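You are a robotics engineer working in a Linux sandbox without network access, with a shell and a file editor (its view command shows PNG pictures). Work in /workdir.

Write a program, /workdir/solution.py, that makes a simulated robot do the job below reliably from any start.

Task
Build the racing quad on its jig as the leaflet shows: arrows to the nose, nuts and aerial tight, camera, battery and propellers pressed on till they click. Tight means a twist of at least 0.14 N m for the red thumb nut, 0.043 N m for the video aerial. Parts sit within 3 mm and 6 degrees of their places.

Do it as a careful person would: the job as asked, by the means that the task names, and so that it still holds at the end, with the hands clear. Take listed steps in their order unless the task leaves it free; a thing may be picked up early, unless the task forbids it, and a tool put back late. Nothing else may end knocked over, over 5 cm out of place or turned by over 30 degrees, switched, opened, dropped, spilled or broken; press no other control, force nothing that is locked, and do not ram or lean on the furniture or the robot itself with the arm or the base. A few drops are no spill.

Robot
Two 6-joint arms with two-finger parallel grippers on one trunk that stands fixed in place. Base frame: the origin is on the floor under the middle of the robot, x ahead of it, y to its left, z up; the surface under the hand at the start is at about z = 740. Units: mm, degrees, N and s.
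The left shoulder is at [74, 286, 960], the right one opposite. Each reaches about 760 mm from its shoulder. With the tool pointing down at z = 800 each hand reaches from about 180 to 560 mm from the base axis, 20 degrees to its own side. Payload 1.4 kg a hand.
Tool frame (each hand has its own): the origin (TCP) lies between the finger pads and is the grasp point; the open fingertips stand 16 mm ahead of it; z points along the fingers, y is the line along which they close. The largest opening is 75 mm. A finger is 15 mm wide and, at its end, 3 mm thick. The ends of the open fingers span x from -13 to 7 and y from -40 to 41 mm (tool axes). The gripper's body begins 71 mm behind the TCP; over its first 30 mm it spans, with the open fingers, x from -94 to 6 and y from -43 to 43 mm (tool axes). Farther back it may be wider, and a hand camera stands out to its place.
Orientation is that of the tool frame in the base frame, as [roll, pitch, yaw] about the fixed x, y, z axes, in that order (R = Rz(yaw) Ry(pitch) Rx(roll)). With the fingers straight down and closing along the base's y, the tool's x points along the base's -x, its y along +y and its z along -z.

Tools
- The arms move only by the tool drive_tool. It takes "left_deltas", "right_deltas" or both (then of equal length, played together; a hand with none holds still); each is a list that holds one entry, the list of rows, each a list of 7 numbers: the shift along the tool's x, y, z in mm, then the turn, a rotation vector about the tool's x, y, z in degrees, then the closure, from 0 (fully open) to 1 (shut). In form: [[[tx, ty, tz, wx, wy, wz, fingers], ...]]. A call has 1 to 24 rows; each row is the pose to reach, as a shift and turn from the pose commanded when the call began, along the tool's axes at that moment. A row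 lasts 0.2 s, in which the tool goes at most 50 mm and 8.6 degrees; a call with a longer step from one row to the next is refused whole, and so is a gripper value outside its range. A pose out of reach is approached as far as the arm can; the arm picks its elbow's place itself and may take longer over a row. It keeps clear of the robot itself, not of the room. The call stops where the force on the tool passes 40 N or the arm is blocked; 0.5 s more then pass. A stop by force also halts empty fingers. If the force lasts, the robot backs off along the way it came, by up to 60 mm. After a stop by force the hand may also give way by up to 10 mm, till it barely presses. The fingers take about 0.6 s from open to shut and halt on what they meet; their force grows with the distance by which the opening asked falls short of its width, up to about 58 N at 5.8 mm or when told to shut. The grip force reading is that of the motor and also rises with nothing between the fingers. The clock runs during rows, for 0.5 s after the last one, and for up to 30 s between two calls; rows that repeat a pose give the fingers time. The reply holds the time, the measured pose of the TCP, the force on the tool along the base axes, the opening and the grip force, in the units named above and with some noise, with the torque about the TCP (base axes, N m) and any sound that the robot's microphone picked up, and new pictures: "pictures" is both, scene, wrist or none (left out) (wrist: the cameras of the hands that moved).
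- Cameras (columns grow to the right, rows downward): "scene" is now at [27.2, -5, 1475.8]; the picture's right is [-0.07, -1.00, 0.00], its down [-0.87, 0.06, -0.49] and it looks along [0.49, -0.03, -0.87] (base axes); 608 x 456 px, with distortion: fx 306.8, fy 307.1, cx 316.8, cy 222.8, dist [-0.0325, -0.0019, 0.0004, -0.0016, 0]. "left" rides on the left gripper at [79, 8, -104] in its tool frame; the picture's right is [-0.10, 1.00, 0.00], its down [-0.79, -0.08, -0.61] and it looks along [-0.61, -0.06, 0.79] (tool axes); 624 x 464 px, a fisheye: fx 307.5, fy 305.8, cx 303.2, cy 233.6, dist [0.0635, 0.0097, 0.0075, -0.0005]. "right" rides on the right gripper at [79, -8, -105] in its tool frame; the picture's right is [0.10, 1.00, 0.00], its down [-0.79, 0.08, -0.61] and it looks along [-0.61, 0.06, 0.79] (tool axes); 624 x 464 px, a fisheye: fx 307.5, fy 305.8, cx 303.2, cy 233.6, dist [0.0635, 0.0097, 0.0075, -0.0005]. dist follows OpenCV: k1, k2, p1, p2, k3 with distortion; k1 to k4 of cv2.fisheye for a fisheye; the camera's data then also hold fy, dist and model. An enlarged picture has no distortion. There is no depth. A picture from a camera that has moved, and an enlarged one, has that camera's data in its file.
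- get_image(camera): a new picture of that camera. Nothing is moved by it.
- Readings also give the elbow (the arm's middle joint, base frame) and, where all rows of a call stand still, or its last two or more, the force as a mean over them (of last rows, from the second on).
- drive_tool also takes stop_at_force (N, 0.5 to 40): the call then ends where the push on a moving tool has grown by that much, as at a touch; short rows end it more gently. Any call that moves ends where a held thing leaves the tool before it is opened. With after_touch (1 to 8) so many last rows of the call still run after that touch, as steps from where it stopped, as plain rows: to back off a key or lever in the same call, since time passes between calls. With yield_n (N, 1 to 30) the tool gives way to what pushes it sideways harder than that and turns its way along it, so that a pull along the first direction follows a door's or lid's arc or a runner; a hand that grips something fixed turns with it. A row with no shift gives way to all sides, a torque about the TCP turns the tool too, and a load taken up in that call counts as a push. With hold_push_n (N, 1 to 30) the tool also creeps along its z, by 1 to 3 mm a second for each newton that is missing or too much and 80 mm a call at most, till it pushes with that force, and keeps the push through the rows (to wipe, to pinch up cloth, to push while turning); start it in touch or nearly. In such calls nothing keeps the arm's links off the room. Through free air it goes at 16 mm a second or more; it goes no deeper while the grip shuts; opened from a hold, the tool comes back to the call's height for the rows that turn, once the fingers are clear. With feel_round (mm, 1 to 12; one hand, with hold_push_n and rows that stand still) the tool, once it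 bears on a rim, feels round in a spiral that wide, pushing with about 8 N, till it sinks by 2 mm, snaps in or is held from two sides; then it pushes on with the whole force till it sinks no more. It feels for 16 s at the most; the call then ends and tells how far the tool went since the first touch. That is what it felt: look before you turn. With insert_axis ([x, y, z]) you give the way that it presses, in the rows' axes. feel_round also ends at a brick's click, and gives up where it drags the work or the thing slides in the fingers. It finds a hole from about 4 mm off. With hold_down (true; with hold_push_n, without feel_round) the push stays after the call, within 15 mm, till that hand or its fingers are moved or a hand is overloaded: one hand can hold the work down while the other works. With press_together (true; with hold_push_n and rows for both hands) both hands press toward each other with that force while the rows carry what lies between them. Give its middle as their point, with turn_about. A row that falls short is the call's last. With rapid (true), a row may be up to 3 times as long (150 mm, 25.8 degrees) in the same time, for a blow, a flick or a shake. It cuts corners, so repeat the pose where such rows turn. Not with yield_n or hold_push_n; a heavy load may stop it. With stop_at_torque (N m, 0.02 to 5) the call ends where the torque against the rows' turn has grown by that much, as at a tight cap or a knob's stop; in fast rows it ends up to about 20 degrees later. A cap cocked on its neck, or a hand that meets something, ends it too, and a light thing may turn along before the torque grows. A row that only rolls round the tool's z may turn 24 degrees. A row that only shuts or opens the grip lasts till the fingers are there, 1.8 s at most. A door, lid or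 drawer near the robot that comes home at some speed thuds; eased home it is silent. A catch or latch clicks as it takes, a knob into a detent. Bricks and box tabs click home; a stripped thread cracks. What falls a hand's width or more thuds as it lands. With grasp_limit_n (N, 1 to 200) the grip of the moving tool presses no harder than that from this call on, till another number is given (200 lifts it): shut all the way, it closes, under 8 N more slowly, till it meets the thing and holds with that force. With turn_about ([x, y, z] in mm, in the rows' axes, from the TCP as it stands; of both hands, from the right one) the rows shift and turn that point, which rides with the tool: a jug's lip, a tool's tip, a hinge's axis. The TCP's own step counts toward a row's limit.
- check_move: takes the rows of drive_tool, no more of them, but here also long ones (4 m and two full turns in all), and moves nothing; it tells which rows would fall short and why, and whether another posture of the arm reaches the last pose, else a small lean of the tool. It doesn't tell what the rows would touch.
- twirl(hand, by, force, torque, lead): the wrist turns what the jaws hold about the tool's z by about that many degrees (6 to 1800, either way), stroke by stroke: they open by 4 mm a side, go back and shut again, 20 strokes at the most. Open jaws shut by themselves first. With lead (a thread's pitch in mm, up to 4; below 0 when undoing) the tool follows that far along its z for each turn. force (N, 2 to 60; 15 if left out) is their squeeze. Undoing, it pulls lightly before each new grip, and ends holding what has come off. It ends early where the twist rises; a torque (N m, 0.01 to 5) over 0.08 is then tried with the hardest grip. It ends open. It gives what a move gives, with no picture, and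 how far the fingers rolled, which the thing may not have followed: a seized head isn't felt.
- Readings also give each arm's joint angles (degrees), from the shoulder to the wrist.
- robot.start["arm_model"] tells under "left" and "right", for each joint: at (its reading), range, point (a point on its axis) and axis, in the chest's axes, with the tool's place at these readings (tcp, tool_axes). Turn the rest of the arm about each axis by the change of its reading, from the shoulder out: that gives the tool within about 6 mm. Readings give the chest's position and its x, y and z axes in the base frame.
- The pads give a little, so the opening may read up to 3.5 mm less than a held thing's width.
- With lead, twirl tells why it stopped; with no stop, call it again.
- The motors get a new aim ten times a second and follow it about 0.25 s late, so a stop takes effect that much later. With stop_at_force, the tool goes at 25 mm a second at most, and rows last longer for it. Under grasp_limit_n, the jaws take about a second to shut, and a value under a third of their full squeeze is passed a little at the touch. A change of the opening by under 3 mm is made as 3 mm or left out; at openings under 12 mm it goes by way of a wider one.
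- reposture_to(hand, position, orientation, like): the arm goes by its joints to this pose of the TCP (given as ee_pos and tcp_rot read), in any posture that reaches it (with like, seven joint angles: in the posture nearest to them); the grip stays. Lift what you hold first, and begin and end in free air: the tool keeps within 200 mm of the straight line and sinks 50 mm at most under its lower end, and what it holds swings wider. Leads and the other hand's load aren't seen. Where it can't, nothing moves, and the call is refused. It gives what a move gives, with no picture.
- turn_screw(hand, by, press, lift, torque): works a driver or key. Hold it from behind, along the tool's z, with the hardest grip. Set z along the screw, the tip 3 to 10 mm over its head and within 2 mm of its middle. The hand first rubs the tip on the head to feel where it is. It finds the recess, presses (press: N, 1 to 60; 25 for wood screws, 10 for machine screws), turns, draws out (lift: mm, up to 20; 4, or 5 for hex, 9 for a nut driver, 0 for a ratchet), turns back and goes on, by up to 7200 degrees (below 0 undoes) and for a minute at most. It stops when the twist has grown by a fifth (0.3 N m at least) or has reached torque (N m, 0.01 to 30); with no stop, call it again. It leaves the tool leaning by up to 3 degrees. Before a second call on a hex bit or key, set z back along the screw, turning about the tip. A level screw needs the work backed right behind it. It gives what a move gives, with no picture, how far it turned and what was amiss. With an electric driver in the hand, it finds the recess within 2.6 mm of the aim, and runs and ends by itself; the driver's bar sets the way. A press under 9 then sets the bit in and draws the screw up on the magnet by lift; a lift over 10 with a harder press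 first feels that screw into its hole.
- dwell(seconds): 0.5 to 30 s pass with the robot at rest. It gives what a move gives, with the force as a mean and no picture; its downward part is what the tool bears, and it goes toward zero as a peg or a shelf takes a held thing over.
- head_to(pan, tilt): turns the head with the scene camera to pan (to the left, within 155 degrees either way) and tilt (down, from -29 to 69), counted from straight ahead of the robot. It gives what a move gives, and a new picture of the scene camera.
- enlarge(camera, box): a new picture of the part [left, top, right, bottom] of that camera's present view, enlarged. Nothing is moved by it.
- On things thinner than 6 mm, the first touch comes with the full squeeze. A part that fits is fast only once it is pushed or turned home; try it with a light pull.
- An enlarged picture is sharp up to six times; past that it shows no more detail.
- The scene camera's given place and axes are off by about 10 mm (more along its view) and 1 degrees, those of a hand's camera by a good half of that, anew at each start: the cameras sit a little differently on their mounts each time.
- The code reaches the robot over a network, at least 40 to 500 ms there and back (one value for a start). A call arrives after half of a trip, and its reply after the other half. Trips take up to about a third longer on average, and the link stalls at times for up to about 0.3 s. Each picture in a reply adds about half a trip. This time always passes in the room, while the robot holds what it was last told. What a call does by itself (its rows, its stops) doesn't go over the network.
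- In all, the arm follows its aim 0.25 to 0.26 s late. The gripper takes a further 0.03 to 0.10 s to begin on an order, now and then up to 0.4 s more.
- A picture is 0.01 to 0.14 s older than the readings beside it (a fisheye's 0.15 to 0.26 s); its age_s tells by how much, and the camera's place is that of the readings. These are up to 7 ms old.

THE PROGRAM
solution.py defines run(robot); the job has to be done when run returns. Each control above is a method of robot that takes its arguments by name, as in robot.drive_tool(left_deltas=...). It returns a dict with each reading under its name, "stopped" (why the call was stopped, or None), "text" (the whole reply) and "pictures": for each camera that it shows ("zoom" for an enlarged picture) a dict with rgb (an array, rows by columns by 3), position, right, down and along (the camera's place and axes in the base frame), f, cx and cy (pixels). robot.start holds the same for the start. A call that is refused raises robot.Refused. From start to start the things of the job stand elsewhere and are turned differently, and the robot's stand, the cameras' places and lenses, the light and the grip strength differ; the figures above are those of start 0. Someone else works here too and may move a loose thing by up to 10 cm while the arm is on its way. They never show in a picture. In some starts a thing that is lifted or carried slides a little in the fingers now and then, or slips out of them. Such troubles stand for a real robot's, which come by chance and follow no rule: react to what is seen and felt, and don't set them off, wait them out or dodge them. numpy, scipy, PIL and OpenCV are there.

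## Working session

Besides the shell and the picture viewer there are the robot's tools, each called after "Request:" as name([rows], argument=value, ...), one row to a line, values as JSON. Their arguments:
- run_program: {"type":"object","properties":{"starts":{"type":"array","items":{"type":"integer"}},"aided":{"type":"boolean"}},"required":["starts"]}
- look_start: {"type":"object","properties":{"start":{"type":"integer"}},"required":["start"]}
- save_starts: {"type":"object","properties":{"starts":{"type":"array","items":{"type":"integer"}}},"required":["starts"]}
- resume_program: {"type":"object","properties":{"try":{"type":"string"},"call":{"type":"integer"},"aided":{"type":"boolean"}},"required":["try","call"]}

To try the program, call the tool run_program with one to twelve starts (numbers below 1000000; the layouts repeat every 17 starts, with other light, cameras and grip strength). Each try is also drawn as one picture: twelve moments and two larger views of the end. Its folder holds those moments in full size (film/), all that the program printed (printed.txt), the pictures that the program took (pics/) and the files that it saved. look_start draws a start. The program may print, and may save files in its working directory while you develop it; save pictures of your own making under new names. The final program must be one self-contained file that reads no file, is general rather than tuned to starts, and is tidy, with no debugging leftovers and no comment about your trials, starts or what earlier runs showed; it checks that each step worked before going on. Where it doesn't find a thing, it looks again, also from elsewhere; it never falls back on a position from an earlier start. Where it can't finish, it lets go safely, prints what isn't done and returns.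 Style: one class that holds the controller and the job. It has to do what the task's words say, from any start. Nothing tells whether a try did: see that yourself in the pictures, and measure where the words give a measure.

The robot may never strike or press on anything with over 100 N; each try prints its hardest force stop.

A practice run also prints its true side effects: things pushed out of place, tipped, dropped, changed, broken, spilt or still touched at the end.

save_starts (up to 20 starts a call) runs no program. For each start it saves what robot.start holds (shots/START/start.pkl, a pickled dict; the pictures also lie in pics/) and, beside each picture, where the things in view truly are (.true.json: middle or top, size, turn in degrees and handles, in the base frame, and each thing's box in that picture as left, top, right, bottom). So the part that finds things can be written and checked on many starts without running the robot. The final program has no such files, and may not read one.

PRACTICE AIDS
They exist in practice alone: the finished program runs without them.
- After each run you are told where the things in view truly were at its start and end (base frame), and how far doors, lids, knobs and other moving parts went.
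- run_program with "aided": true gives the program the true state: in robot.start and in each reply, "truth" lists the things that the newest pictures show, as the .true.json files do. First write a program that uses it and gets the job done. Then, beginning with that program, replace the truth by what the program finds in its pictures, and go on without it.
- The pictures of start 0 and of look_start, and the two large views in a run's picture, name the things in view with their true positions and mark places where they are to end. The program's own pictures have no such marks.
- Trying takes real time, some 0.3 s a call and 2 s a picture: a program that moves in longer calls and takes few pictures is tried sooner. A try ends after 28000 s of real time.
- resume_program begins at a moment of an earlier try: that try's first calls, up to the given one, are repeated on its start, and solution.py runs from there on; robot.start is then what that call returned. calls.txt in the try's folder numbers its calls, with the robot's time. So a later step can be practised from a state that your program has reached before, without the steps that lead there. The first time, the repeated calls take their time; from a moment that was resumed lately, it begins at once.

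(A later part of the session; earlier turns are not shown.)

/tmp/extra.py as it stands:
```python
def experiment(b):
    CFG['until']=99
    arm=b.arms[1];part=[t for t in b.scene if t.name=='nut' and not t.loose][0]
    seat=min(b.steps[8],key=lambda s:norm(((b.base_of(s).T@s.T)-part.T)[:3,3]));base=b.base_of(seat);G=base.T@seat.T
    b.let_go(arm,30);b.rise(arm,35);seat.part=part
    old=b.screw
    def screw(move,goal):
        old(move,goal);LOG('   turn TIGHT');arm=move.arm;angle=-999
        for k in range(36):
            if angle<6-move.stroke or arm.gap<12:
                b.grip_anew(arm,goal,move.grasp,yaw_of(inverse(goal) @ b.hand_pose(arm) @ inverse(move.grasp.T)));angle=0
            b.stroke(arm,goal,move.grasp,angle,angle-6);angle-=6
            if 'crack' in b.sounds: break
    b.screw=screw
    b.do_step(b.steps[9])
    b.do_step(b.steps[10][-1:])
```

```bash
cd /workdir; cat src/f_finding.py src/g_steps.py
```

```text
# ---------------------------------------------------------------- finding things by their colours

PALETTE = np.array([TABLE_BLUE, WOOD, GREY, BLACK, ORANGE, RED, BLUE, YELLOW, GREEN, PURPLE, TEAL, WHITE, SLATE], float)
SHADES = tone([PALETTE, np.vstack([0.9 * PALETTE[0], 0.6 * PALETTE[1:]])]).reshape(-1, 3) * (0.55, 1, 1)
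TABLE, TAKEN, PALE = 0, len(PALETTE), [2, 11, 12]

# What it counts to see one label (column) where another (row) is expected.
CREDIT = np.eye(TAKEN, TAKEN + 1)
CREDIT[:, TABLE], CREDIT[:, TAKEN] = -1, 0.1
CREDIT[np.ix_(PALE, PALE)] = 0.4 + 0.6 * np.eye(3)
CREDIT[PALE, TABLE] = -0.5

# Each kind's number, its chief colour, the turn after which it looks the same, the heights it may
# stand on, and the attitudes (roll, pitch) in which it may rest besides upright.
ON_ITS_SIDES, UPSIDE_DOWN = [(90, 0), (-90, 0)], [(180, 0)]
KINDS = {name: Record(count=count, colour=colour, period=period, heights=heights, attitudes=attitudes)
         for name, count, colour, period, heights, attitudes in [
    ("jig", 1, WOOD, 360, [0], []), ("tray", 1, WOOD, 180, [0], []), ("rack", 1, WOOD, 180, [0], []),
    ("top plate", 1, BLACK, 180, [0, 14], []), ("bottom plate", 1, BLACK, 360, [0, 14], []),
    ("green arm", 2, GREEN, 360, [0], []), ("purple arm", 2, PURPLE, 360, [0], []),
    ("red board", 1, RED, 360, [0], []), ("blue board", 1, BLUE, 360, [0], []), ("yellow board", 1, YELLOW, 360, [0], []),
    ("green propeller", 2, GREEN, 180, [0], []), ("purple propeller", 2, PURPLE, 180, [0], []),
    ("battery", 1, WHITE, 360, [0], []), ("aerial", 1, TEAL, 0, [0, 6], []), ("nut", 2, RED, 0, [0], []),
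    ("camera", 1, WHITE, 360, [0], ON_ITS_SIDES + UPSIDE_DOWN + [(0, -90)]), ("sleeve", 2, WHITE, 0, [0, 6], [])]}
WOODEN = ("jig", "tray", "rack")


def nearest_colour(tones):
    nearness = (tones * (0.55, 1, 1)).astype(np.float32) @ SHADES.T.astype(np.float32) - dot(SHADES, SHADES).astype(np.float32) / 2
    return (nearness.argmax(-1) % len(PALETTE)).astype(np.uint8)


def table_tone(view):
    """The table's tone, taken from the bluest of the brighter pixels."""
    tones = view.tones[::4, ::4].reshape(-1, 3)
    tones = tones[tones[:, 0] > np.percentile(tones[:, 0], 60)]
    blueness = -tones[:, 1] - tones[:, 2]
    return np.median(tones[blueness > np.percentile(blueness, 90)], 0)


def label_colours(view, table):
    tones = view.tones - table + tone(TABLE_BLUE)
    view.labels = np.vstack([nearest_colour(rows) for rows in np.array_split(tones, 16)])


def trimmed(mask, width):
    return cv2.morphologyEx(mask.astype(np.uint8), cv2.MORPH_OPEN, np.ones((width, width)))


def table_patch(view, table):
    """A mask of the table's bare top."""
    difference = view.tones - table
    mask = trimmed((norm(difference[..., 1:]) < 0.13) & (difference[..., 0] > -0.65), 3)
    _, patches, stats, _ = cv2.connectedComponentsWithStats(mask)
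    return patches == 1 + stats[1:, cv2.CC_STAT_AREA].argmax()


def outline_of(mask):
    hull = cv2.convexHull(cv2.findNonZero(mask.astype(np.uint8)))
    return cv2.approxPolyDP(hull, 2.0, True)[:, 0].astype(float)


def find_leaflet(view, patch, form):
    """The leaflet stands where the table's far rim runs straight across."""
    columns = np.nonzero(patch.any(0))[0][::4]
    rim = on_plane(view, np.c_[columns, patch.argmax(0)[columns]], TABLE_Z)
    level_with = np.abs(rim[:, :1] - rim[:, 0]) < 6
    T = pose(np.median(rim[level_with[level_with.sum(1).argmax()]], 0))
    leaflet = body("leaflet", form, T, lying(T))
    fit([view], [leaflet], [], 30)
    return leaflet


def long_edges(outline):
    """The long edges of an outline on the table, each as its middle and its outward normal."""
    for a, b in zip(outline, np.roll(outline, -1, 0)):
        normal = unit(np.cross(b - a, UP))
        if norm(b - a) > 300:
            yield (a + b) / 2, normal * np.sign(normal @ (a - outline.mean(0)))


def inside(view, points):
    """A mask of the hull of some points in the picture."""
    return cv2.fillConvexPoly(np.zeros_like(view.labels), cv2.convexHull(pixels(view, points).round().astype(np.int32)), 1)


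def stitch(pictures):
    """One picture from enlargements of the same view."""
    f = max(p["f"] for p in pictures)
    starts = np.array([-np.array([p["cx"], p["cy"]]) / p["f"] for p in pictures])
    ends = starts + [(np.array(p["rgb"].shape[1::-1]) - 1) / p["f"] for p in pictures]
    width, height = ((ends.max(0) - starts.min(0)) * f).astype(int)
    rgb = np.zeros((height, width, 3), np.uint8)
    for p, start in zip(pictures, starts):
        warp = np.c_[np.eye(2) * f / p["f"], (start - starts.min(0)) * f]
        cv2.warpAffine(p["rgb"], warp, (width, height), rgb, cv2.INTER_LINEAR, cv2.BORDER_TRANSPARENT)
    return dict(pictures[0], rgb=rgb, f=f, cx=-starts[:, 0].min() * f, cy=-starts[:, 1].min() * f)


def silhouette(view, form, T, count):
    """Some pixels that the shape would cover, and their colour labels."""
    corners = pixels(view, carry(T, form.corners))
    low, high = corners.min(0), corners.max(0)
    stride = max(1.0, np.sqrt(cv2.contourArea(cv2.convexHull(corners.astype(np.float32))) / count))
    uv = np.stack(np.meshgrid(*[np.arange(a + stride / 2, b, stride) for a, b in zip(low, high)]), -1).reshape(-1, 2)
    depth, colour, _ = cast(form, carry(inverse(T), view.T[:3, 3]), sight_lines(view, uv) @ T[:3, :3])
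    return uv[np.isfinite(depth)], nearest_colour(tone(colour[np.isfinite(depth)]))


def agreement(view, uv, expected):
    """From -1 to 1: how well the picture shows the expected labels at these pixels."""
    column, row = np.moveaxis(np.clip(uv + 0.5, 0, view.size - 1).astype(int), -1, 0)
    return CREDIT[expected, view.labels[row, column]].mean(-1)


def take_pixels(view, thing):
    """Marks the pixels that a found thing explains."""
    for piece in thing.form.solids:
        own = view.labels == nearest_colour(tone(piece.colour)) if thing.name in WOODEN else True
        view.labels[(cv2.dilate(inside(view, carry(thing.T, piece.corners)), np.ones((3, 3))) > 0) & own] = TAKEN


def blobs(view, colour, form):
    """The boxes of the patches of a colour that are large enough to be a piece of the shape."""
    _, _, stats, centres = cv2.connectedComponentsWithStats(trimmed(view.on_table & (view.labels == nearest_colour(tone(colour))), 3))
    scales = view.f / norm(on_plane(view, centres, TABLE_Z) - view.T[:3, 3])
    large = [k for k in 1 + np.argsort(-stats[1:, 4]) if stats[k, 4] > 0.05 * (form.radius * scales[k]) ** 2]
    return [(stats[k, :2], stats[k, :2] + stats[k, 2:4], scales[k]) for k in large[:8]]


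def resting(form, attitude):
    """The shape's pose when it rests in an attitude at height 0, with its middle over the origin."""
    R = turn("xy", attitude)
    return pose((*-(R @ form.middle)[:2], -(form.corners @ R[2]).min()), R)


def guesses(view, form, kind, attitude):
    """Rough poses at which the shape's colours agree with the picture's, each with the height it stands on."""
    rest, found = resting(form, attitude), []
    level = carry(rest, form.middle)[2]
    for low, high, scale in blobs(view, kind.colour, form):
        margin = 0.3 * form.radius * scale
        stride = max(1.5 * scale, np.sqrt(np.prod(high - low + 2 * margin) / 900))
        spots = np.stack(np.meshgrid(*[np.arange(a - margin, b + margin, stride) for a, b in zip(low, high)]), -1).reshape(-1, 2)
        middle = on_plane(view, (low + high) / 2, TABLE_Z + level) - level * UP
        for yaw in np.arange(0, 360 if attitude[0] % 180 else kind.period or 1, 10 if form.radius > 40 else 15):
            uv, expected = silhouette(view, form, flat(*middle, yaw) @ rest, 120)
            merit = agreement(view, uv + (spots - (low + high) / 2)[:, None], expected)
            found.append((merit.max(), spots[merit.argmax()], yaw))
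    distinct = []
    for merit, spot, yaw in sorted(found, key=lambda guess: -guess[0]):
        alike = [abs(wrap(yaw - turned)) for other, turned in distinct if norm(spot - other) < form.radius * scale]
        if merit > 0.1 and len(alike) < 3 and min(alike, default=180) > 25:
            distinct.append((spot, yaw))
    return [(flat(*on_plane(view, spot, TABLE_Z + level + height) - level * UP, yaw) @ rest, height)
            for spot, yaw in distinct[:6] for height in kind.heights]


def heights_under(thing, scene):
    """How high above the table the other things are, under the points of a thing's foot."""
    foot = carry(thing.T, thing.form.edges[:, :3])
    foot = foot[foot[:, 2] < foot[:, 2].min() + 1.2]
    eye = foot.mean(0) + 20000 * UP
    rays = unit(foot - eye)
    return eye[2] + rays[:, 2] * trace([other for other in scene if other is not thing], eye, rays)[0] - TABLE_Z


def rate(view, thing):
    return thing.score + agreement(view, *silhouette(view, thing.form, thing.T, 600))


def lying(T):
    """The spread of a pose that is free to slide and turn on a level surface."""
    return level_spread(T, 20, 0.2, 0.2, 20)


def leaning_poses(view, thing):
    """Poses that look much like the thing's, but with one side raised."""
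    middle = carry(thing.prior, thing.form.middle)
    for lean in (0, 0), (10, 0), (-10, 0), (0, 7), (0, -7):
        raised_middle = on_plane(view, pixels(view, middle), middle[2] + thing.form.radius / 12)
        yield pose(raised_middle, thing.prior[:3, :3] @ turn("xy", lean)) @ pose(-thing.form.middle)


def find(view, name, form, scene):
    """The likeliest thing of this kind in the picture, or None."""
    def rated(T, spread, handicap):
        thing = body(name, form, T, spread)
        fit([view], [thing], scene, reach_for(view, thing, 3 + form.radius / 10), 200)
        thing.merit = thing.score + agreement(view, *silhouette(view, form, thing.T, 600)) - handicap
        return thing

    holes = [rack.T @ pose((x, 0, 6)) for rack in scene if rack.name == "rack" and name == "sleeve" for x in (-55, 0, 55)]
    found = [rated(T, lying(T), 0) for T in holes if all(norm(T[:3, 3] - other.T[:3, 3]) > 5 for other in scene)]
    for attitude in [(0, 0)] + KINDS[name].attitudes:
        for T, height in guesses(view, form, KINDS[name], attitude):
            under = heights_under(body(name, form, T), [b for b in scene if b.name in WOODEN])
            if abs(under.max() - height) < 3 or (height == 0 and np.median(under) < 1):
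                found.append(rated(T, lying(T), 0.02 * any(attitude)))
    best = max(found, key=lambda thing: thing.merit, default=None)
    if best and best.score < 0.7 and name not in WOODEN:
        leaning = [rated(T, level_spread(T, 20, 4, 6, 20), 8 / form.radius) for T in leaning_poses(view, best)]
        best = max([best] + leaning, key=lambda thing: thing.merit)
    return best if best and best.merit > 0.75 and best.score > 0.3 else None


def take_stock(view, forms, scene, kinds):
    """Adds to the scene what the picture shows of these kinds and the scene lacks."""
    for name in kinds:
        while sum(thing.name == name for thing in scene) < KINDS[name].count:
            thing = find(view, name, forms[name], scene)
            if thing is None:
                break
            scene.append(thing)
            take_pixels(view, thing)


# ---------------------------------------------------------------- the leaflet's steps
# A seat names a part, the seat whose part carries it (none for the jig), its pose on that part, how far
# above that pose it meets its guides, and how it is made fast.  The seats of a step are filled in any order.

def seat_for(name, base, x, y, z, yaw, guide_top, fastening=None):
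    return Record(name=name, base=base, T=flat(x, y, z, yaw), entry=guide_top - z, fastening=fastening, part=None)


def make_steps():
    plate = seat_for("bottom plate", None, 0, 0, 22, 0, 30.4)
    arms = [seat_for("green arm" if i == j else "purple arm", plate, STACK * i, STACK * j, 2.5, np.degrees(np.arctan2(j, i)), 43.1)
            for i, j in CORNERS]
    top = seat_for("top plate", plate, 0, 0, 44.5, 0, 56.8)
    return [[plate], arms,
            *[[seat_for(f"{colour} board", plate, 0, 0, 7.5 + 12 * k, 0, 43.1)] for k, colour in enumerate(("red", "blue", "yellow"))],
            [seat_for("camera", plate, 77.1, 0, 2.5, 0, 16.2, "click")],
            [seat_for("sleeve", plate, STUD * i, 0, 2.5, 0, 56.8) for i in (-1, 1)], [top],
            [seat_for("nut", plate, STUD * i, 0, 46.5, 0, 56.8, "thread") for i in (-1, 1)],
            [seat_for("aerial", plate, SOCKET, 0, 14.5, 0, 23.6, "thread")],
            [seat_for(arm.name.replace("arm", "propeller"), arm, MOTOR, 0, 20, 0, 30, "click") for arm in arms]
            + [seat_for("battery", top, 0, 0, 2, 0, 11, "click")]]
```

```bash
cd /workdir; cat src/g_planning.py; cat dev/hook.py
```

```text
# ---------------------------------------------------------------- room for the hand

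CELL, FAR = 1.25, 75.0
PEDESTAL_X, PEDESTAL_Z = 170.0, 895.0


def map_space(scene, walls):
    """For each millimetre of height, a map of how far it is to the nearest thing that stands so high."""
    things = [thing for thing in scene if thing.name != "leaflet"]
    corners = [carry(thing.T, thing.form.corners)[:, :2] for thing in things]
    origin = np.vstack(corners).min(0) - FAR
    tops = np.zeros(((np.vstack(corners).max(0) + FAR - origin) / CELL).astype(int), np.float32)
    for thing, outline in zip(things, corners):
        low, high = ((np.array([outline.min(0), outline.max(0)]) - origin) / CELL).astype(int)
        cells = np.mgrid[low[0]:high[0] + 2, low[1]:high[1] + 2].reshape(2, -1)
        eye = thing.T[:3, 3] + 20000 * UP
        rays = unit(np.c_[origin + CELL * cells.T, np.full(cells.shape[1], TABLE_Z)] - eye)
        depth = cast(thing.form, carry(inverse(thing.T), eye), rays @ thing.T[:3, :3])[0]
        tops[tuple(cells)] = np.maximum(tops[tuple(cells)], eye[2] + rays[:, 2] * depth - TABLE_Z)
    gaps = np.empty((int(tops.max()) + 2, *tops.shape), np.uint8)
    for level, layer in enumerate(gaps):
        layer[:] = np.minimum(cv2.distanceTransform((tops <= level).view(np.uint8), cv2.DIST_L2, 3), FAR / CELL) * CELL * 3
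    return Record(origin=origin, gaps=gaps, walls=walls)


def room(space, points, radii):
    """The least level gap between a set of balls and the things, the walls and the robot's pedestal."""
    level = np.floor(points[..., 2] - radii - TABLE_Z - 0.2).astype(int)
    cells = np.clip((points[..., :2] - space.origin) / CELL + 0.5, 0, np.array(space.gaps.shape[1:]) - 1).astype(int)
    gap = np.where(level < 0, 0, space.gaps[level.clip(0, len(space.gaps) - 1), cells[..., 0], cells[..., 1]] / 3 - CELL / 2)
    for middle, normal in space.walls:
        gap = np.minimum(gap, (middle - points) @ normal - 3)
    gap = np.minimum(gap, np.maximum(points[..., 0] - PEDESTAL_X, points[..., 2] - PEDESTAL_Z))
    return (gap - radii).min(-1)


def hand_balls():
    """The hand as balls (x, y, z, radius, share of the opening that is added to y)."""
    balls = []
    for z in (*np.arange(16, -10, -2.5), *np.arange(-12, -57, -5.5)):
        _, back, inner, thickness, _ = [np.interp(-z, -FINGER[:, 0], column) for column in FINGER.T]
        radius = max(0.0, -9 - z) * 0.09
        for x in np.linspace(back - 1, 7, int((8 - back) / (2.5 + radius)) + 1):
            balls += [(x, y * side, z, radius, side / 2) for y in (inner + radius, thickness) for side in (1, -1)]
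    balls += [(x, y, z, 8, 0) for x in np.linspace(-91, 3, 10) for y in np.linspace(-40, 40, 9) for z in (-72,)]
    balls += [(x, y, -98, 8, 0) for x in (-91, -44, 3) for y in (-40, 0, 40)]
    balls += [(-44, 0, -115, 38, 0), (-44, 0, -160, 46, 0), (10, 0, -130, 22, 0), (48, 0, -122, 22, 0), (83, 0, -109, 23, 0)]
    return np.array(balls).T


HAND_BALLS = hand_balls()


def hand_room(space, tools, openings):
    """The room around the hand at each of these poses."""
    x, y, z, radii, share = HAND_BALLS
    y = y + share * np.reshape(openings, (-1, 1))
    local = np.stack(np.broadcast_arrays(x, y, z), -1)
    return room(space, local @ tools[:, :3, :3].transpose(0, 2, 1) + tools[:, None, :3, 3], radii)


def arm_room(space, side, postures):
    return room(space, links_of(side, postures)[1], np.array([55, 50, 48, 38]))


def joint_room(postures):
    return np.minimum(postures - LOWEST, HIGHEST - postures).min(-1)


# ---------------------------------------------------------------- grasps
# A grasp is a pose of the tool in the part's frame.  Only the firm ones are used to seat a part.

PAD = np.array([(x, 0, z) for z in np.arange(16, -1, -0.5) for x in np.arange(6, -6.3 - 0.83 * (16 - z), -0.5)])
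PITCHES = (0, 12, -12, 22, -22, 32, -32, 40, -40, 47)
REGRASP_COST = 14.0


def grasps_at(point, yaws, width, floor, handicap=0.0):
    """Grasps from above whose pads meet at a point of the part, with the fingertips at the height floor.
    At yaw 0 they close along the part's y."""
    grasps = []
    for pitch in PITCHES:
        R = DOWN @ turn("y", -pitch)
        pad = PAD @ R.T
        lift = floor - pad[:, 2].min()
        middle = pad[np.abs(pad[:, 2] + lift - point[2]) < 0.6, 0].mean()
        grasps += [Record(T=flat(*point[:2], 0, yaw + half) @ pose((-middle, 0, lift), R), width=width, cost=handicap, firm=True)
                   for yaw in yaws for half in (0, 180)]
    return grasps


def grasps_round(point, axis, width, depth):
    """Grasps from all sides that close along one of the part's axes, with the point that deep between the pads."""
    onto = {"x": turn("z", 90), "y": np.eye(3), "z": turn("x", 90)}[axis]
    angles = [quarter + angle for quarter in (0, 90, 180, 270) for angle in (0, 15, 30, 39, 43, 47, 51, 60, 75)]
    return [Record(T=pose(point, onto @ turn("YZ", (angle, half))) @ pose((0, 0, depth - 16)), width=width, cost=1.0, firm=False)
            for angle in angles for half in (0, 180)]


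def make_grasps():
    plate = grasps_at((0, 0, 29), (45, 135), 46.1, 21)
    for i in (-1, 1):
        plate += grasps_at((STACK * i, 0, 29), [0], 33.5, 21, 1) + grasps_at((0, STACK * i, 29), [90], 33.5, 21, 1)
    arm = grasps_at((MOTOR, 0, 14), range(0, 180, 15), 25, 9, 16)
    for x, handicap in (14, 1.5), (26, 0.3), (38, 0), (52, 1.5):
        arm += grasps_at((x, 0, 3.8), [0], 14, 1.3, handicap)
    board = grasps_at((0, 0, 7), (45, 135), 50.2, 2.5) + grasps_at((0, 0, 3.6), (0, 90), 36.4, 1.5, 5)
    propeller = grasps_at((0, 0, 6), (0,), 14, 2) + grasps_at((0, 0, 6), (-15, 15), 14, 2, 1) + grasps_at((0, 0, 6), (-28, 28), 14, 2, 3)
    camera = grasps_at((0, 0, 20.5), [0], 19.2, 15.5) + grasps_round((4.3, 0, 19.5), "x", 27.8, 3.5)
    camera += grasps_round((0, 0, 13), "y", 19.2, 3.5) + grasps_round((0, 0, 13.15), "z", 26.3, 3.5)
    return {"bottom plate": plate, "green arm": arm, "purple arm": arm,
            "red board": board, "blue board": board, "yellow board": board, "camera": camera,
            "sleeve": grasps_at((0, 0, 34), [0], 12, 26),
            "top plate": grasps_at((0, 0, 5.5), [0], 38, 1),
            "nut": grasps_at((0, 0, 10), [0], 19.4, 5.5),
            "aerial": grasps_at((0, 0, 59), [0], 17.8, 52),
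            "green propeller": propeller, "purple propeller": propeller,
            "battery": grasps_at((0, 0, 18), [0], 31, 11.5) + grasps_at((0, 0, 18), [90], 59.8, 11.5, 1)}


def alike_poses(name, T):
    """The poses in which a part is the same as in T."""
    return np.array([T @ flat(0, 0, 0, yaw) for yaw in range(0, 360, KINDS[name].period or 15)])


def rate_grasps(space, arm, tools, widths, lift):
    """The cost of having the hand at each pose and up to lift above it, and how wide it had best open there."""
    costs, openings = np.full(len(tools), np.inf), widths + 0.0
    above = raised(tools, lift)
    above[:, :2, 3] += 7 * unit((tools[:, :3, 3] - shoulder_of(arm.side))[:, :2])
    postures = posture_for(arm, np.array([tools, above]))
    spare = joint_room(postures).min(0)
    able = np.nonzero((spare > 2) & (arm_room(space, arm.side, postures).min(0) > 0) & (tools[:, 2, 2] < -0.5)
                      & (np.abs(tools[:, 2, 1]) < 0.35))[0]
    able = able[hand_room(space, tools[able], widths[able] + 3) > 0]
    if len(able):
        tried = np.minimum(widths[able] + np.array([[16], [12], [9], [6.5]]), 75)
        gaps = np.array([hand_room(space, tools[able], opening) for opening in tried])
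        openings[able] = tried[gaps.argmax(0), np.arange(len(able))]
        gap, reach = gaps.max(0), norm((tools[able, :3, 3] - shoulder_of(arm.side))[:, :2])
        costs[able] = np.where(gap > 0.9, 0.8 * np.maximum(5 - gap, 0) ** 2, np.inf) + 7 * (1 + tools[able, 2, 2])
        costs[able] += np.maximum(14 - spare[able], 0) ** 2 / 30 + np.maximum(reach - 480, 0) ** 2 / 2000
    return costs, openings


def rate_site(space, arms, grasps, poses, lift=65, turning=False):
    """For each arm and grasp, the best of the alike poses of a part, its cost and the opening there.
    For turning, the hand has to be free to make a clockwise stroke from that pose."""
    tools = (poses[:, None] @ np.array([grasp.T for grasp in grasps])).reshape(-1, 4, 4)
    widths = np.tile([grasp.width for grasp in grasps], len(poses))
    rated = np.array([rate_grasps(space, arm, tools, widths, lift) for arm in arms])
    costs, openings = rated.reshape(len(arms), 2, len(poses), -1).transpose(1, 2, 0, 3)
    strokes = np.zeros_like(costs)
    if turning:
        steps = np.arange(3, 11)
        runs = np.maximum.accumulate([np.roll(costs, k, 0) for k in range(11)])[steps] + 50 / steps[:, None, None, None] - 5
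        costs, strokes = runs.min(0), steps[runs.argmin(0)] * 360 / len(poses)
    best = costs.argmin(0)
    openings, strokes = (np.take_along_axis(values, best[None], 0)[0] for values in (openings, strokes))
    return Record(costs=costs.min(0), poses=poses[best], openings=openings, strokes=strokes)


def free_places(space, table, name, form, attitudes, spots=2):
    """Poses in which a part can be laid down on the bare table, at a few spots that both hands reach."""
    grid = np.mgrid[table[:, 0].min():table[:, 0].max():15, table[:, 1].min():table[:, 1].max():15].reshape(2, -1).T
    grid = np.array([(*p, TABLE_Z) for p in grid if cv2.pointPolygonTest(table[:, :2].astype(np.float32), p, True) > 25 + form.radius / 2])
    rests = np.array([flat(0, 0, 0, yaw) @ resting(form, attitude) for attitude in attitudes
                      for yaw in np.arange(0, 360 if any(attitude) else KINDS[name].period or 1, 22.5)])
    feet = np.array([carry(T, form.edges[::len(form.edges) // 50, :3]) * (1, 1, 0) + UP for T in rests])
    gaps = np.array([room(space, grid[:, None] + foot, 0) for foot in feet])
    reach = np.max([norm((grid - shoulder_of(side))[:, :2]) for side in SIDES], 0)
    merit = gaps.clip(0, 50).mean(0) - 0.2 * np.maximum(reach - 480, 0) - 0.4 * np.maximum(290 - grid[:, 0], 0)
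    places = []
    for _ in range(spots):
        k = merit.argmax()
        places += [shifted(T, grid[k]) for T in rests[gaps[:, k] > 9]]
        merit = merit - 100 * (norm(grid - grid[k]) < 110)
    return places


def first_move(arms, grasps, start, goal, stops=()):
    """The first of the cheapest moves that take a part from one rated site to another, by way of stops."""
    handicaps = np.array([grasp.cost for grasp in grasps])
    finish = goal.costs + [0 if grasp.firm else np.inf for grasp in grasps]
    onward = finish[None]
    for _ in range(4 if stops else 0):
        holding = onward.min(0) + handicaps
        onward = np.array([finish] + [stop.costs + REGRASP_COST + (stop.costs + holding).min() for stop in stops])
    costs = start.costs + handicaps + onward
    site, *choice = np.unravel_index(costs.argmin(), costs.shape)
    end, choice = [goal, *stops][site], tuple(choice)
    return Record(cost=costs.min(), final=end is goal, arm=arms[choice[0]], grasp=grasps[choice[1]], start=start.poses[choice],
                  goal=end.poses[choice], opening=start.openings[choice], release=end.openings[choice], stroke=end.strokes[choice])


# ---------------------------------------------------------------- ways through the air

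def park_posture(side):
    return np.array([10 * SIDES[side], -20, 90, 75, 0, 0.0])


def line(a, b, stride):
    """Poses from a to b, b included, no farther apart than stride mm or a fifth as many degrees."""
    change = step_of(inverse(a) @ b)
    count = int(max(norm(change[:3]), 5.5 * norm(change[3:])) / stride) + 1
    return [a @ pose_of(change * (k + 1) / count) for k in range(count)]


def within_reach(arm, T):
    """The pose, drawn towards the shoulder as far as the joints need."""
    inward = unit((shoulder_of(arm.side) - T[:3, 3]) * (1, 1, 0))
    drawn = np.array([shifted(T, pull * inward) for pull in range(0, 120, 3)])
    return drawn[np.minimum(joint_room(posture_for(arm, drawn)), 2).argmax()]


def way_between(space, arm, start, goal, opening, load):
    """Postures that lead from one pose of the hand to another, as low as is safe, or None.
    The load is given as points in the tool frame."""
    def least_room(postures):
        tools = true_tool(arm, links_of(arm.side, postures)[0], arm.errors)
        gaps = [hand_room(space, tools, opening), arm_room(space, arm.side, postures) + 4]
        if len(load):
            gaps.append(room(space, load @ tools[:, :3, :3].transpose(0, 2, 1) + tools[:, None, :3, 3], 8) + 8)
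        return np.min(gaps, 0), tools[:, :3, 3]

    low, best = min(start[2, 3], goal[2, 3]), (-3, None)
    for height, pull in sorted(((h, p) for h in range(0, 200, 15) for p in (0, 0.1, 0.2, 0.35, 0.6)), key=lambda c: c[0] + 200 * c[1]):
        ends = [within_reach(arm, raised(T, max(0, low + height - T[2, 3]))) for T in (start, goal)]
        a, b = posture_for(arm, np.array(ends))
        share = np.linspace(0, 1, 2 + int(np.abs(b - a).max() / 2))[:, None]
        middle = a + (b - a) * share
        middle[:, 1:4] += (park_posture(arm.side) - middle)[:, 1:4] * pull * np.sin(np.pi * share) ** 0.7
        way = np.vstack([posture_for(arm, np.array(line(start, ends[0], 15))), middle,
                         posture_for(arm, np.array(line(ends[1], goal, 15)))])
        gaps, places = least_room(way)
        wanted = [gaps[k] - 2 + norm(places - places[k]) / 12 for k in (0, -1)]
        margin = (gaps - np.minimum(np.min(wanted, 0), 9)).min()
        if margin >= 0:
            return way
        best = max(best, (margin, way), key=lambda option: option[0])
    return best[1]


# ======== development harness
import pickle, json, os, time, traceback, io, sys
np.set_printoptions(precision=1, suppress=True, linewidth=220)
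CFG = json.load(open('/workdir/dev/cfg.json'))
def LOG(*a): print(*a, file=open('log.txt', 'a'))
class _P(pickle.Pickler):
    def persistent_id(self, o): return self.ids.get(id(o))
class _U(pickle.Unpickler):
    def persistent_load(self, k): return self.objs[k]
def _objs(b):
    d = {'f:' + n: f for n, f in b.forms.items()}; d.update(forms=b.forms, grasps=b.grasps, robot=b.robot); return d
def save_state(b, f, extra=None):
    p = _P(open(f, 'wb')); p.ids = {id(o): k for k, o in _objs(b).items()}; p.dump(({k: v for k, v in b.__dict__.items() if not callable(v)}, extra))
def load_state(b, f):
    u = _U(open(f, 'rb')); u.objs = _objs(b); d, extra = u.load(); b.__dict__.update(d); return extra
class Spy:
    def __init__(s, robot, n=0): s.r, s.n, s.start, s.Refused = robot, n, robot.start, robot.Refused
    def __getattr__(s, name):
        def f(**k):
            r = getattr(s.r, name)(**k); s.n += 1; s.last = r
            if name not in ('enlarge', 'head_to', 'check_move', 'get_image'):
                h = k.get('hand') or ('left' if 'left_deltas' in k else 'right' if 'right_deltas' in k else 'left')
                rows = k.get(h + '_deltas', [[]])[0]
                odd = [l for l in r['text'].split('\n') if not l.startswith(('left', 'right', 'time', 'chest', 'head'))]
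                LOG(f'  {s.n} {name[:5]} {h[0]} n{len(rows)}', ' '.join(f'{a[:9]}={b}' for a, b in k.items() if 'deltas' not in a and a not in ('hand', 'insert_axis')), np.array(r[h + '_ee_pos']),
                    'F', np.array(r[h + '_wrist_force']).round(0), *(('T', np.array(r[h + '_ft_torque']) * 100) if CFG.get('torque') else ()), 'o', r[h + '_opening'], 'g', r[h + '_grasp_force'], r['stopped'] or '', ' '.join(odd))
            return r
        return f
def overlay(view, things, scene):
    im = np.clip(view.rgb, 0, 255).astype(np.uint8).copy()
    for t in things:
        s = visible_edges(view, t, scene, 300)
        if len(s.points) < 4: continue
        find_edges(s, 3); ok = (s.match > .25) & (np.abs(misses(s)[0]) < 1.5)
        for p, o in zip(pixels(view, carry(t.T, s.points)), ok): cv2.circle(im, (int(p[0] * 16), int(p[1] * 16)), 12, (0, 255, 0) if o else (255, 0, 255), -1, cv2.LINE_AA, 4)
    return im
def short(n): return ''.join(w[:2] for w in n.split())
class Dev(QuadBuilder):
    def enlarged(self, camera, low, high):
        p = super().enlarged(camera, low, high); self._pic = p; return p
    def look(self, arm, points, *a, **k):
        n = self.robot.n + 1; t0 = time.process_time(); grip = arm.grip; first = arm.first_grip; self._pic = None; self.__dict__.pop('_view', None)
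        save_state(self, f'look{n}.pkl', (arm.side, points, a, k))
        try: return super().look(arm, points, *a, **k)
        finally:
            view = self.__dict__.pop('_view', None); self._pic = None
            if view is not None:
                others = [t for t in self.scene if t is not arm.held]
                e = inverse(view.prior) @ view.T; tip = step_of(arm.mount @ e @ inverse(arm.mount)); tip[:3] = (view.T @ inverse(arm.mount))[:3, :3] @ tip[:3]
                shown = [t for t in self.scene if len(visible_edges(view, t, others, 30).points) > 3]
                LOG(f'  {n} LOOK f{view.f:.0f} {time.process_time() - t0:.1f}s tip', tip, ' '.join(f'{short(t.name)}{100 * t.score:.0f}' for t in shown if t.sought > 15),
                    *(('grip', step_of(arm.grip @ inverse(grip)), 'SLID' * (arm.first_grip is not first)) if arm.held else ()))
                cv2.imwrite(f'ov{n}.jpg', overlay(view, shown + [view.riders[0][0]], others)[..., ::-1])
    def zoom(self, arm, points):
        self._view = super().zoom(arm, points); return self._view
    def find_fingers(self, arm):
        super().find_fingers(arm); self.__dict__.pop('_view', None); LOG('mount', arm.side, step_of(arm.mount @ inverse(arm.given_mount)), step_of(inverse(arm.given_mount) @ arm.mount))
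    def do_move(self, seats):
        k = self.__dict__.get('moves', 0); done = sum(s.part is not None for st in self.steps for s in st)
        self._pic = None; save_state(self, f'state{k}.pkl', self.robot.n); LOG(f'MOVE {k} done {done} call {self.robot.n}'); self.moves = k + 1
        if done >= CFG.get('until', 99): raise SystemExit
        try: super().do_move(seats)
        except Trouble as e: LOG('TROUBLE', e); raise
    def pick(self, move, *a, **k):
        T = move.grasp.T; P = lambda T: round(np.degrees(np.arctan2(-T[2, 0], -T[2, 2])))
        LOG(' pick', move.part.name, move.arm.side, 'cost %.1f' % move.cost, 'final' if move.final else 'stop', 'w', move.grasp.width, 'at', T[:3, 3].round(), 'pitch', P(move.start @ T), P(move.goal @ T), 'open', move.opening, move.release, 'stroke', move.stroke, 'from', move.start[:3, 3].round(), 'to', move.goal[:3, 3].round())
        return super().pick(move, *a, **k)
    def insert(self, arm, seat, entry, *a, **k):
        super().insert(arm, seat, entry, *a, **k)
    def stroke(self, arm, goal, grasp, start, end, *a, **k):
        m = (self.hand_pose(arm) - goal @ flat(0, 0, 0, start) @ grasp.T)[:3, 3]
        stopped, lag = super().stroke(arm, goal, grasp, start, end, *a, **k)
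        LOG(f"   turn {start:.0f} {yaw_of(inverse(goal) @ self.hand_pose(arm) @ inverse(grasp.T)):.0f} lag {lag:.1f} Tz {self.robot.last[arm.side + '_ft_torque'][2]} o {arm.gap}", m if start == 0 else '', 'STOP' * bool(stopped))
        return stopped, lag
    def is_on(self, arm, seat, goal):
        r = super().is_on(arm, seat, goal); LOG(' is_on', r, step_of(inverse(goal) @ self.held_pose(arm))); return r
    def descend(self, arm, T, height, beyond=0):
        r = super().descend(arm, T, height, beyond); H = self.hand_pose(arm); out = unit((T[:3, 3] - shoulder_of(arm.side)) * (1, 1, 0))
        if not beyond: LOG('   miss', np.array([out, SIDES[arm.side] * np.cross(UP, out), UP]) @ (H - T)[:3, 3], step_of(H @ inverse(T))[3:], 'r%.0f' % norm((T[:3, 3] - shoulder_of(arm.side))[:2]))
        return r
    def survey(self, *a, **k):
        old = list(self.scene); super().survey(*a, **k)
        LOG('SURVEY gone', [short(t.name) for t in old if not any(t is x for x in self.scene)], 'new', ' '.join(f'{short(t.name)}{t.T[:3, 3].round().astype(int)}' + ('t%.0f' % tilt_of(t.T)) * bool(tilt_of(t.T) > 1) for t in self.scene if old and not any(t is x for x in old)), 'n', len(self.scene))
    def recover(self):
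        try: super().recover()
        except Trouble as e: LOG('TROUBLE in recover', e); raise
    def get_ready(self):
        if not self.scene: super().get_ready()
exec(open('/workdir/dev/extra.py').read())
def run(robot):
    resumed = robot.start.get('time', 0) > 0 or 'arm_model' not in robot.start
    if resumed:
        start = pickle.load(open(f"/workdir/runs/{CFG['try']}/start.pkl", 'rb'))
        spy = Spy(robot); spy.start = start; b = Dev(spy); spy.n = load_state(b, f"/workdir/runs/{CFG['try']}/{CFG['state']}.pkl")
        if CFG['state'].startswith('look'): spy.n = int(CFG['state'][4:]) - 1
    else:
        start = robot.start; b = Dev(Spy(robot))
    pickle.dump(start, open('start.pkl', 'wb'))
    try: (experiment if 'experiment' in globals() else Dev.run)(b)
    except SystemExit: pass
    except Exception: LOG(traceback.format_exc()); print(traceback.format_exc()[-120:])
```

```bash
cd /workdir; sed -n 1,290p src/h_builder.py
```

```text
# ---------------------------------------------------------------- the controller and the job

OPEN, HOVER = 75.0, 40.0
SQUEEZE = 45.0
PITCH, TWISTS = 0.75, {"nut": 0.25, "aerial": 0.12}
WRIST_STIFFNESS = 0.13
TRAILING = np.array([0.8, 2.0, 3.8])  # how far the hand stays behind in a descent: outward, sideways and up


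class Trouble(Exception):
    """A step didn't work; it can be tried anew."""


class QuadBuilder:
    def __init__(self, robot):
        self.robot = robot
        self.forms, self.grasps, self.steps = make_forms(), make_grasps(), make_steps()
        self.scene, self.walls, self.table, self.jig, self.leaflet = [], [], None, None, None
        self.upset, self.sounds = False, ""
        self.arms = [self.make_arm(side, robot.start) for side in SIDES]

    @staticmethod
    def make_arm(side, start):
        """An arm's state; its aim is the reading at which it should come to rest under the present command."""
        read = pose(start[side + "_ee_pos"], turn("xyz", start[side + "_tcp_rot"]))
        lens = {key: value for key, value in start["pictures"][side].items() if key != "rgb"}
        mount = inverse(read) @ camera_pose(lens)
        return Record(side=side, read=read, aim=read, lens=lens, given_mount=mount, mount=mount, opening=OPEN, gap=OPEN,
                      errors=0 * ERROR_SIZES, doubt=np.diag(ERROR_SIZES ** 2), last_look=posture_of(side, read),
                      held=None, grip=None, first_grip=None, width=0.0, parked=False)

    # ------------------------------------------------------------ moving

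    def note(self, reply):
        for arm in self.arms:
            arm.read = pose(reply[arm.side + "_ee_pos"], turn("xyz", reply[arm.side + "_tcp_rot"]))
            arm.gap = reply[arm.side + "_opening"]
        self.sounds += "".join(line for line in reply["text"].splitlines() if line.startswith("heard"))
        return reply

    def drive(self, arm, poses, openings=None, **options):
        """Commands the poses one after the other, a row each; gives the last reply."""
        openings = np.broadcast_to(arm.opening if openings is None else openings, len(poses))
        arm.parked = False
        for k in range(0, len(poses), 24):
            rows = [[*step_of(inverse(arm.aim) @ T).tolist(), float(np.clip(1 - opening / OPEN, 0, 1))]
                    for T, opening in zip(poses[k:k + 24], openings[k:])]
            reply = self.note(self.robot.drive_tool(**{arm.side + "_deltas": [rows]}, **options))
            arm.aim, arm.opening = (arm.read if reply["stopped"] else poses[k + len(rows) - 1]), openings[k + len(rows) - 1]
            if arm.held and arm.gap < arm.width - 6:
                part, arm.held = arm.held, None
                self.scene = [thing for thing in self.scene if thing is not part]
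                raise Trouble(f"the {part.name} slipped out of the fingers")
            if reply["stopped"]:
                break
        return reply

    def drive_freely(self, arm, poses, opening=None):
        stopped = self.drive(arm, poses, opening)["stopped"]
        if stopped:
            raise Trouble(f"the {arm.side} arm was stopped: {stopped}")

    def follow(self, arm, poses, opening=None, stride=40.0):
        """Goes through the poses in free air."""
        rows = [arm.aim]
        for before, T in zip([arm.aim, *poses], poses):
            if len(line(rows[-1], T, stride)) > 1 and before is not rows[-1]:
                rows += line(rows[-1], before, stride)
                rows[-1] = before
        rows += line(rows[-1], poses[-1], stride)
        self.drive_freely(arm, rows[1:], opening)

    def hand_pose(self, arm):
        return true_tool(arm, arm.read, arm.errors)

    def set_opening(self, arm, opening, **options):
        """Moves the fingers, with the hand at ease where it is."""
        return self.drive(arm, [pose(arm.read[:3, 3], arm.aim[:3, :3])], opening, **options)

    def rise(self, arm, height):
        start = pose(self.hand_pose(arm)[:3, 3], true_tool(arm, arm.aim, arm.errors)[:3, :3])
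        way = [within_reach(arm, T) if k > 0 else T for k, T in enumerate(line(start, raised(start, height + TRAILING[2]), 10))]
        self.follow(arm, list(command_for(arm, np.array(way))), stride=11)

    @staticmethod
    def around(arm, T, offsets):
        """The commands for T with these offsets: outward from the shoulder, sideways and up."""
        out = unit((T[:3, 3] - shoulder_of(arm.side)) * (1, 1, 0))
        axes = np.array([out, SIDES[arm.side] * np.cross(UP, out), UP])
        return list(command_for(arm, np.array([shifted(T, offset @ axes) for offset in np.array(offsets)])))

    def descend(self, arm, T, height, beyond=0.0):
        """Brings the hand down to T, or beyond it, at a steady pace and after a small swing.
        In this way the joints' friction and play always act alike, and the path can be repeated."""
        heights = np.r_[np.linspace(height, 0, int(height / 3.2) + 1), -np.linspace(0, beyond, int(beyond / 2.5) + 1)[1:]]
        sides = np.interp(heights, [0, height - 12, height], [0, 1, 7])
        path = [(6, 8, height + 3), (-4, 8, height + 6), *np.c_[0 * sides, sides, heights]]
        rows = self.around(arm, T, path - TRAILING)
        lead = line(arm.aim, raised(arm.aim, max(0, rows[0][2, 3] - arm.aim[2, 3])), 16)
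        self.drive_freely(arm, lead[:-1] + line(lead[-1], rows[0], 25) + rows[1:])
        return arm.read[:3, 3] - command_for(arm, T)[:3, 3]

    def hover(self, arm, T, height=24):
        """Descends to T in free air, and takes up by how much the hand misses it."""
        miss = self.descend(arm, T, height)
        arm.aim = shifted(arm.aim, miss)

    def travel(self, arm, T, opening=None):
        """Takes the hand, with what it holds, through the air to T."""
        load = carry(arm.grip, arm.held.form.edges[::5, :3]) if arm.held else []
        space = map_space([thing for thing in self.scene if thing is not arm.held], self.walls)
        way = way_between(space, arm, true_tool(arm, arm.aim, arm.errors), T, opening or arm.gap, load)
        if way is None:
            raise Trouble("no free way was found")
        self.follow(arm, list(links_of(arm.side, way)[0]), opening, 25 if arm.held else 40)

    def park(self, arm):
        if arm.parked:
            return
        goal = park_posture(arm.side)
        if self.scene:
            self.travel(arm, true_tool(arm, links_of(arm.side, goal)[0], arm.errors))
        else:
            self.follow(arm, list(links_of(arm.side, np.linspace(posture_of(arm.side, arm.aim), goal, 40))[0]))
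        arm.parked = True

    def take_turn(self, arm):
        """Clears the bench for this arm."""
        for other in self.arms:
            if other is not arm:
                self.park(other)

    # ------------------------------------------------------------ looking with the head

    def enlarged(self, camera, low, high):
        return self.robot.enlarge(camera=camera, box=[int(v) for v in (*low, *high)])["pictures"]["zoom"]

    def view_table(self, pan, tilt):
        """A sharp view of the whole table from the head, with the table's tone and outline in it."""
        for arm in self.arms:
            self.park(arm)
        lens = self.robot.head_to(pan=pan, tilt=tilt)["pictures"]["scene"]
        size = np.array(lens["rgb"].shape[1::-1])
        wide = make_view(self.enlarged("scene", (0, 0), size))
        table = table_tone(wide)
        outline = outline_of(table_patch(wide, table))
        uv = (outline - wide.centre) / wide.f * lens["f"] + (lens["cx"], lens["cy"])
        low, high, tile = np.maximum(uv.min(0) - 4, 0), np.minimum(uv.max(0) + 4, size), lens["f"] * np.array([0.495, 0.371])
        columns, rows = [np.linspace(a, b - t, int((b - a) / (t - 3)) + 1) for a, b, t in zip(low, high, tile)]
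        view = make_view(stitch([self.enlarged("scene", (x, y), (x, y) + tile) for y in rows for x in columns]))
        view.table, view.outline = table, pixels(view, on_plane(wide, outline, TABLE_Z))
        label_colours(view, table)
        view.on_table = cv2.erode(inside(view, on_plane(view, view.outline, TABLE_Z)), np.ones((9, 9))) > 0
        view.on_table |= ~np.isin(view.labels, nearest_colour(tone([WHITE, GREY, BLACK, WOOD])))
        return view

    def find_fixtures(self, view):
        """Finds the jig, the stands and the walls; from then on, all places count from the jig."""
        scene = []
        take_stock(view, self.forms, scene, WOODEN)
        if len(scene) < len(WOODEN):
            raise Trouble("the jig and the stands were not found")
        view.spread = spread_of(7, 12, 1, 1)
        fit([view], scene, scene, 8)
        view.spread = None
        for thing in scene:
            settle(thing, thing.T, level_spread(thing.T, 2.5, 0.15, 0.15, 2.5))
        self.scene, self.jig, self.table = scene, scene[0], on_plane(view, view.outline, TABLE_Z)
        settle(self.jig, flat(*self.jig.T[:2, 3], TABLE_Z, yaw_of(self.jig.T)), None)
        self.leaflet = find_leaflet(view, table_patch(view, view.table), self.forms["leaflet"])
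        self.walls = [(middle, normal) for middle, normal in long_edges(self.table) if 0.3 < normal[0] < 0.9]
        self.walls.append((self.leaflet.T[:3, 3], self.leaflet.T[:3, :3] @ turn("y", LEAFLET_LEAN)[:, 0]))

    def recognise(self, view):
        """Lays the view on what is known, and forgets the loose parts that are no longer where they were."""
        view.spread = spread_of(7, 12, 1, 1)
        if not find_bearings(view, self.scene, 60):
            raise Trouble("the head's camera did not find its bearings")
        view.spread = None
        self.scene = [thing for thing in self.scene if not thing.loose or (thing.score > SEEN and rate(view, thing) > 0.8)]
        for thing in self.scene:
            take_pixels(view, thing)
            thing.T = thing.prior

    def survey(self, pan=0, tilt=58):
        """Looks the table over with the head's camera, and finds the loose parts."""
        view = self.view_table(pan, tilt)
        if self.jig:
            self.recognise(view)
        else:
            self.find_fixtures(view)
        view.labels[cv2.dilate(inside(view, carry(self.leaflet.T, self.leaflet.form.corners)), np.ones((3, 25))) > 0] = TAKEN
        known = len(self.scene)
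        take_stock(view, self.forms, self.scene, KINDS)
        for thing in self.scene[known:]:
            leaning = np.abs(thing.T[2, :3]).max() < 0.9995
            settle(thing, thing.T, level_spread(thing.T, 3, *((2.5, 2.5) if leaning else (0.15, 0.15)), 2.5))
            thing.loose = True

    # ------------------------------------------------------------ looking with a hand

    def zoom(self, arm, points):
        """A view from the hand's camera that takes in these points."""
        local = carry(inverse(true_camera(arm, arm.read, arm.errors)), points)
        angles = np.arctan2(norm(local[:, :2]), local[:, 2])[:, None]
        centre = np.array([arm.lens["cx"], arm.lens["cy"]])
        uv = (centre + arm.lens["f"] * angles * (1 + 0.06 * angles ** 2) * unit(local[:, :2])).clip((70, 0), (550, 460))
        half = np.clip((uv.max(0) - uv.min(0)).max() / 2 + 15, 100, 225)
        middle = np.clip((uv.max(0) + uv.min(0)) / 2, half, (620 - half, 460 - half))
        picture = self.enlarged(arm.side, middle - half, middle + half)
        arm.read = camera_pose(picture) @ inverse(arm.given_mount)
        view = make_view(picture, *expect_camera(arm, arm.read))
        view.riders = [(body("hand", hand_shape(arm.gap), None), inverse(arm.mount))]
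        return view

    def find_fingers(self, arm):
        """Measures where the hand's camera sits, from the fingers in its picture."""
        hand = body("hand", hand_shape(arm.gap), self.hand_pose(arm))
        view = self.zoom(arm, carry(hand.T, hand.form.edges[:, :3]))
        hand.T, view.riders, tried = view.T @ inverse(arm.mount), [], []
        for depth in (0, -5, 5, -10, 10):
            view.T = view.prior @ pose((0, 0, depth))
            view.spread = spread_of(5, 8, 0.6, 0.6)
            lock_on(view, [hand], [], 39)
            fit([view], [hand], [], 14)
            tried.append((hand.score, inverse(hand.T) @ view.T))
        score, mount = max(tried, key=lambda trial: trial[0])
        if score < 0.5:
            raise Trouble(f"the {arm.side} fingers were not made out")
        arm.mount = mount

    def look(self, arm, points, target=None):
        """Fits the camera, the things in view and the part in the hand to a new picture around the points."""
        view = self.zoom(arm, points)
        others = [thing for thing in self.scene if thing is not arm.held]
        for thing in others:
            thing.T, thing.score, thing.sought = thing.prior, 0.0, 0
        if arm.held:
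            self.fit_held(arm, view, others)
        things = [thing for thing in others if in_frame(view, pixels(view, carry(thing.T, thing.form.edges[::20, :3]))).any()]
        distance = norm(np.mean(points, 0) - view.T[:3, 3])
        doubt = np.sqrt(np.trace(view.spread[:3, :3]) + np.radians(distance) ** 2 * np.trace(view.spread[3:, 3:]))
        if not find_bearings(view, things, int(np.clip((1.5 * doubt + 3) * view.f / distance, 16, 120))):
            raise Trouble("the hand's camera did not find its bearings")
        learn_errors(arm, view)
        if target and target.score < 0.55:
            found = seek(view, target, others, target.spread + level_spread(target.T, 3, 0.3, 0.3, 3), 10)
            if found.score > target.score + 0.04:
                target.T, target.score, target.doubt = found.T, found.score, found.doubt
        for thing in things:
            if thing.loose and thing.score > (SEEN if thing is target else 0.55):
                settle(thing, thing.T, thing.doubt + level_spread(thing.T, 0.6, 0.1, 0.1, 0.6))
            elif thing.score < SEEN or thing.loose:
                thing.T = thing.prior
        return view

    def fit_held(self, arm, view, others):
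        """Measures how the part sits in the fingers, where it may have slid."""
        part, hand = arm.held, view.T @ inverse(arm.mount)
        settle(part, hand @ arm.first_grip, None)
        found = seek(view, part, others, spread_within(arm.first_grip, (0.7, 0.3, 0.7, 0.7, 1.5, 0.7)), 1)
        slid = seek(view, part, others, spread_within(arm.first_grip, (2.5, 0.4, 2.5, 1, 6, 1)), 3 if found.score > 0.6 else 12)
        if slid.score > found.score + 0.06:
            found, arm.first_grip = slid, inverse(hand) @ slid.T
        part.T, part.score, part.sought, arm.grip = found.T, found.score, found.sought, inverse(hand) @ found.T
        view.riders.append((part, inverse(arm.mount) @ arm.grip))

    def calibrate(self, arm):
        """Learns the arm's errors from some looks at the jig."""
        self.park(arm)
        self.find_fingers(arm)
        self.take_turn(arm)
        middle = self.jig.T[:3, 3]
        out = unit((middle - shoulder_of(arm.side)) * (1, 1, 0))
        bearing = np.degrees(np.arctan2(out[1], out[0]))
        for height, roll in (170, 0), (130, 45 * SIDES[arm.side]):
            place = middle + height * UP - max(30, norm((middle - shoulder_of(arm.side))[:2]) - 440) * out
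            self.travel(arm, pose(place, turn("z", bearing + roll) @ DOWN @ turn("y", -10)))
            self.look(arm, carry(self.jig.T, 1.3 * self.jig.form.corners))

    # ------------------------------------------------------------ handling a part

    @staticmethod
    def surroundings(T, form, margin):
        """Points around a part, for a picture to take in."""
        return (carry(T, form.corners)[:, None] + margin * np.c_[CORNERS, np.zeros(4)]).reshape(-1, 3)

    def pick(self, move):
```

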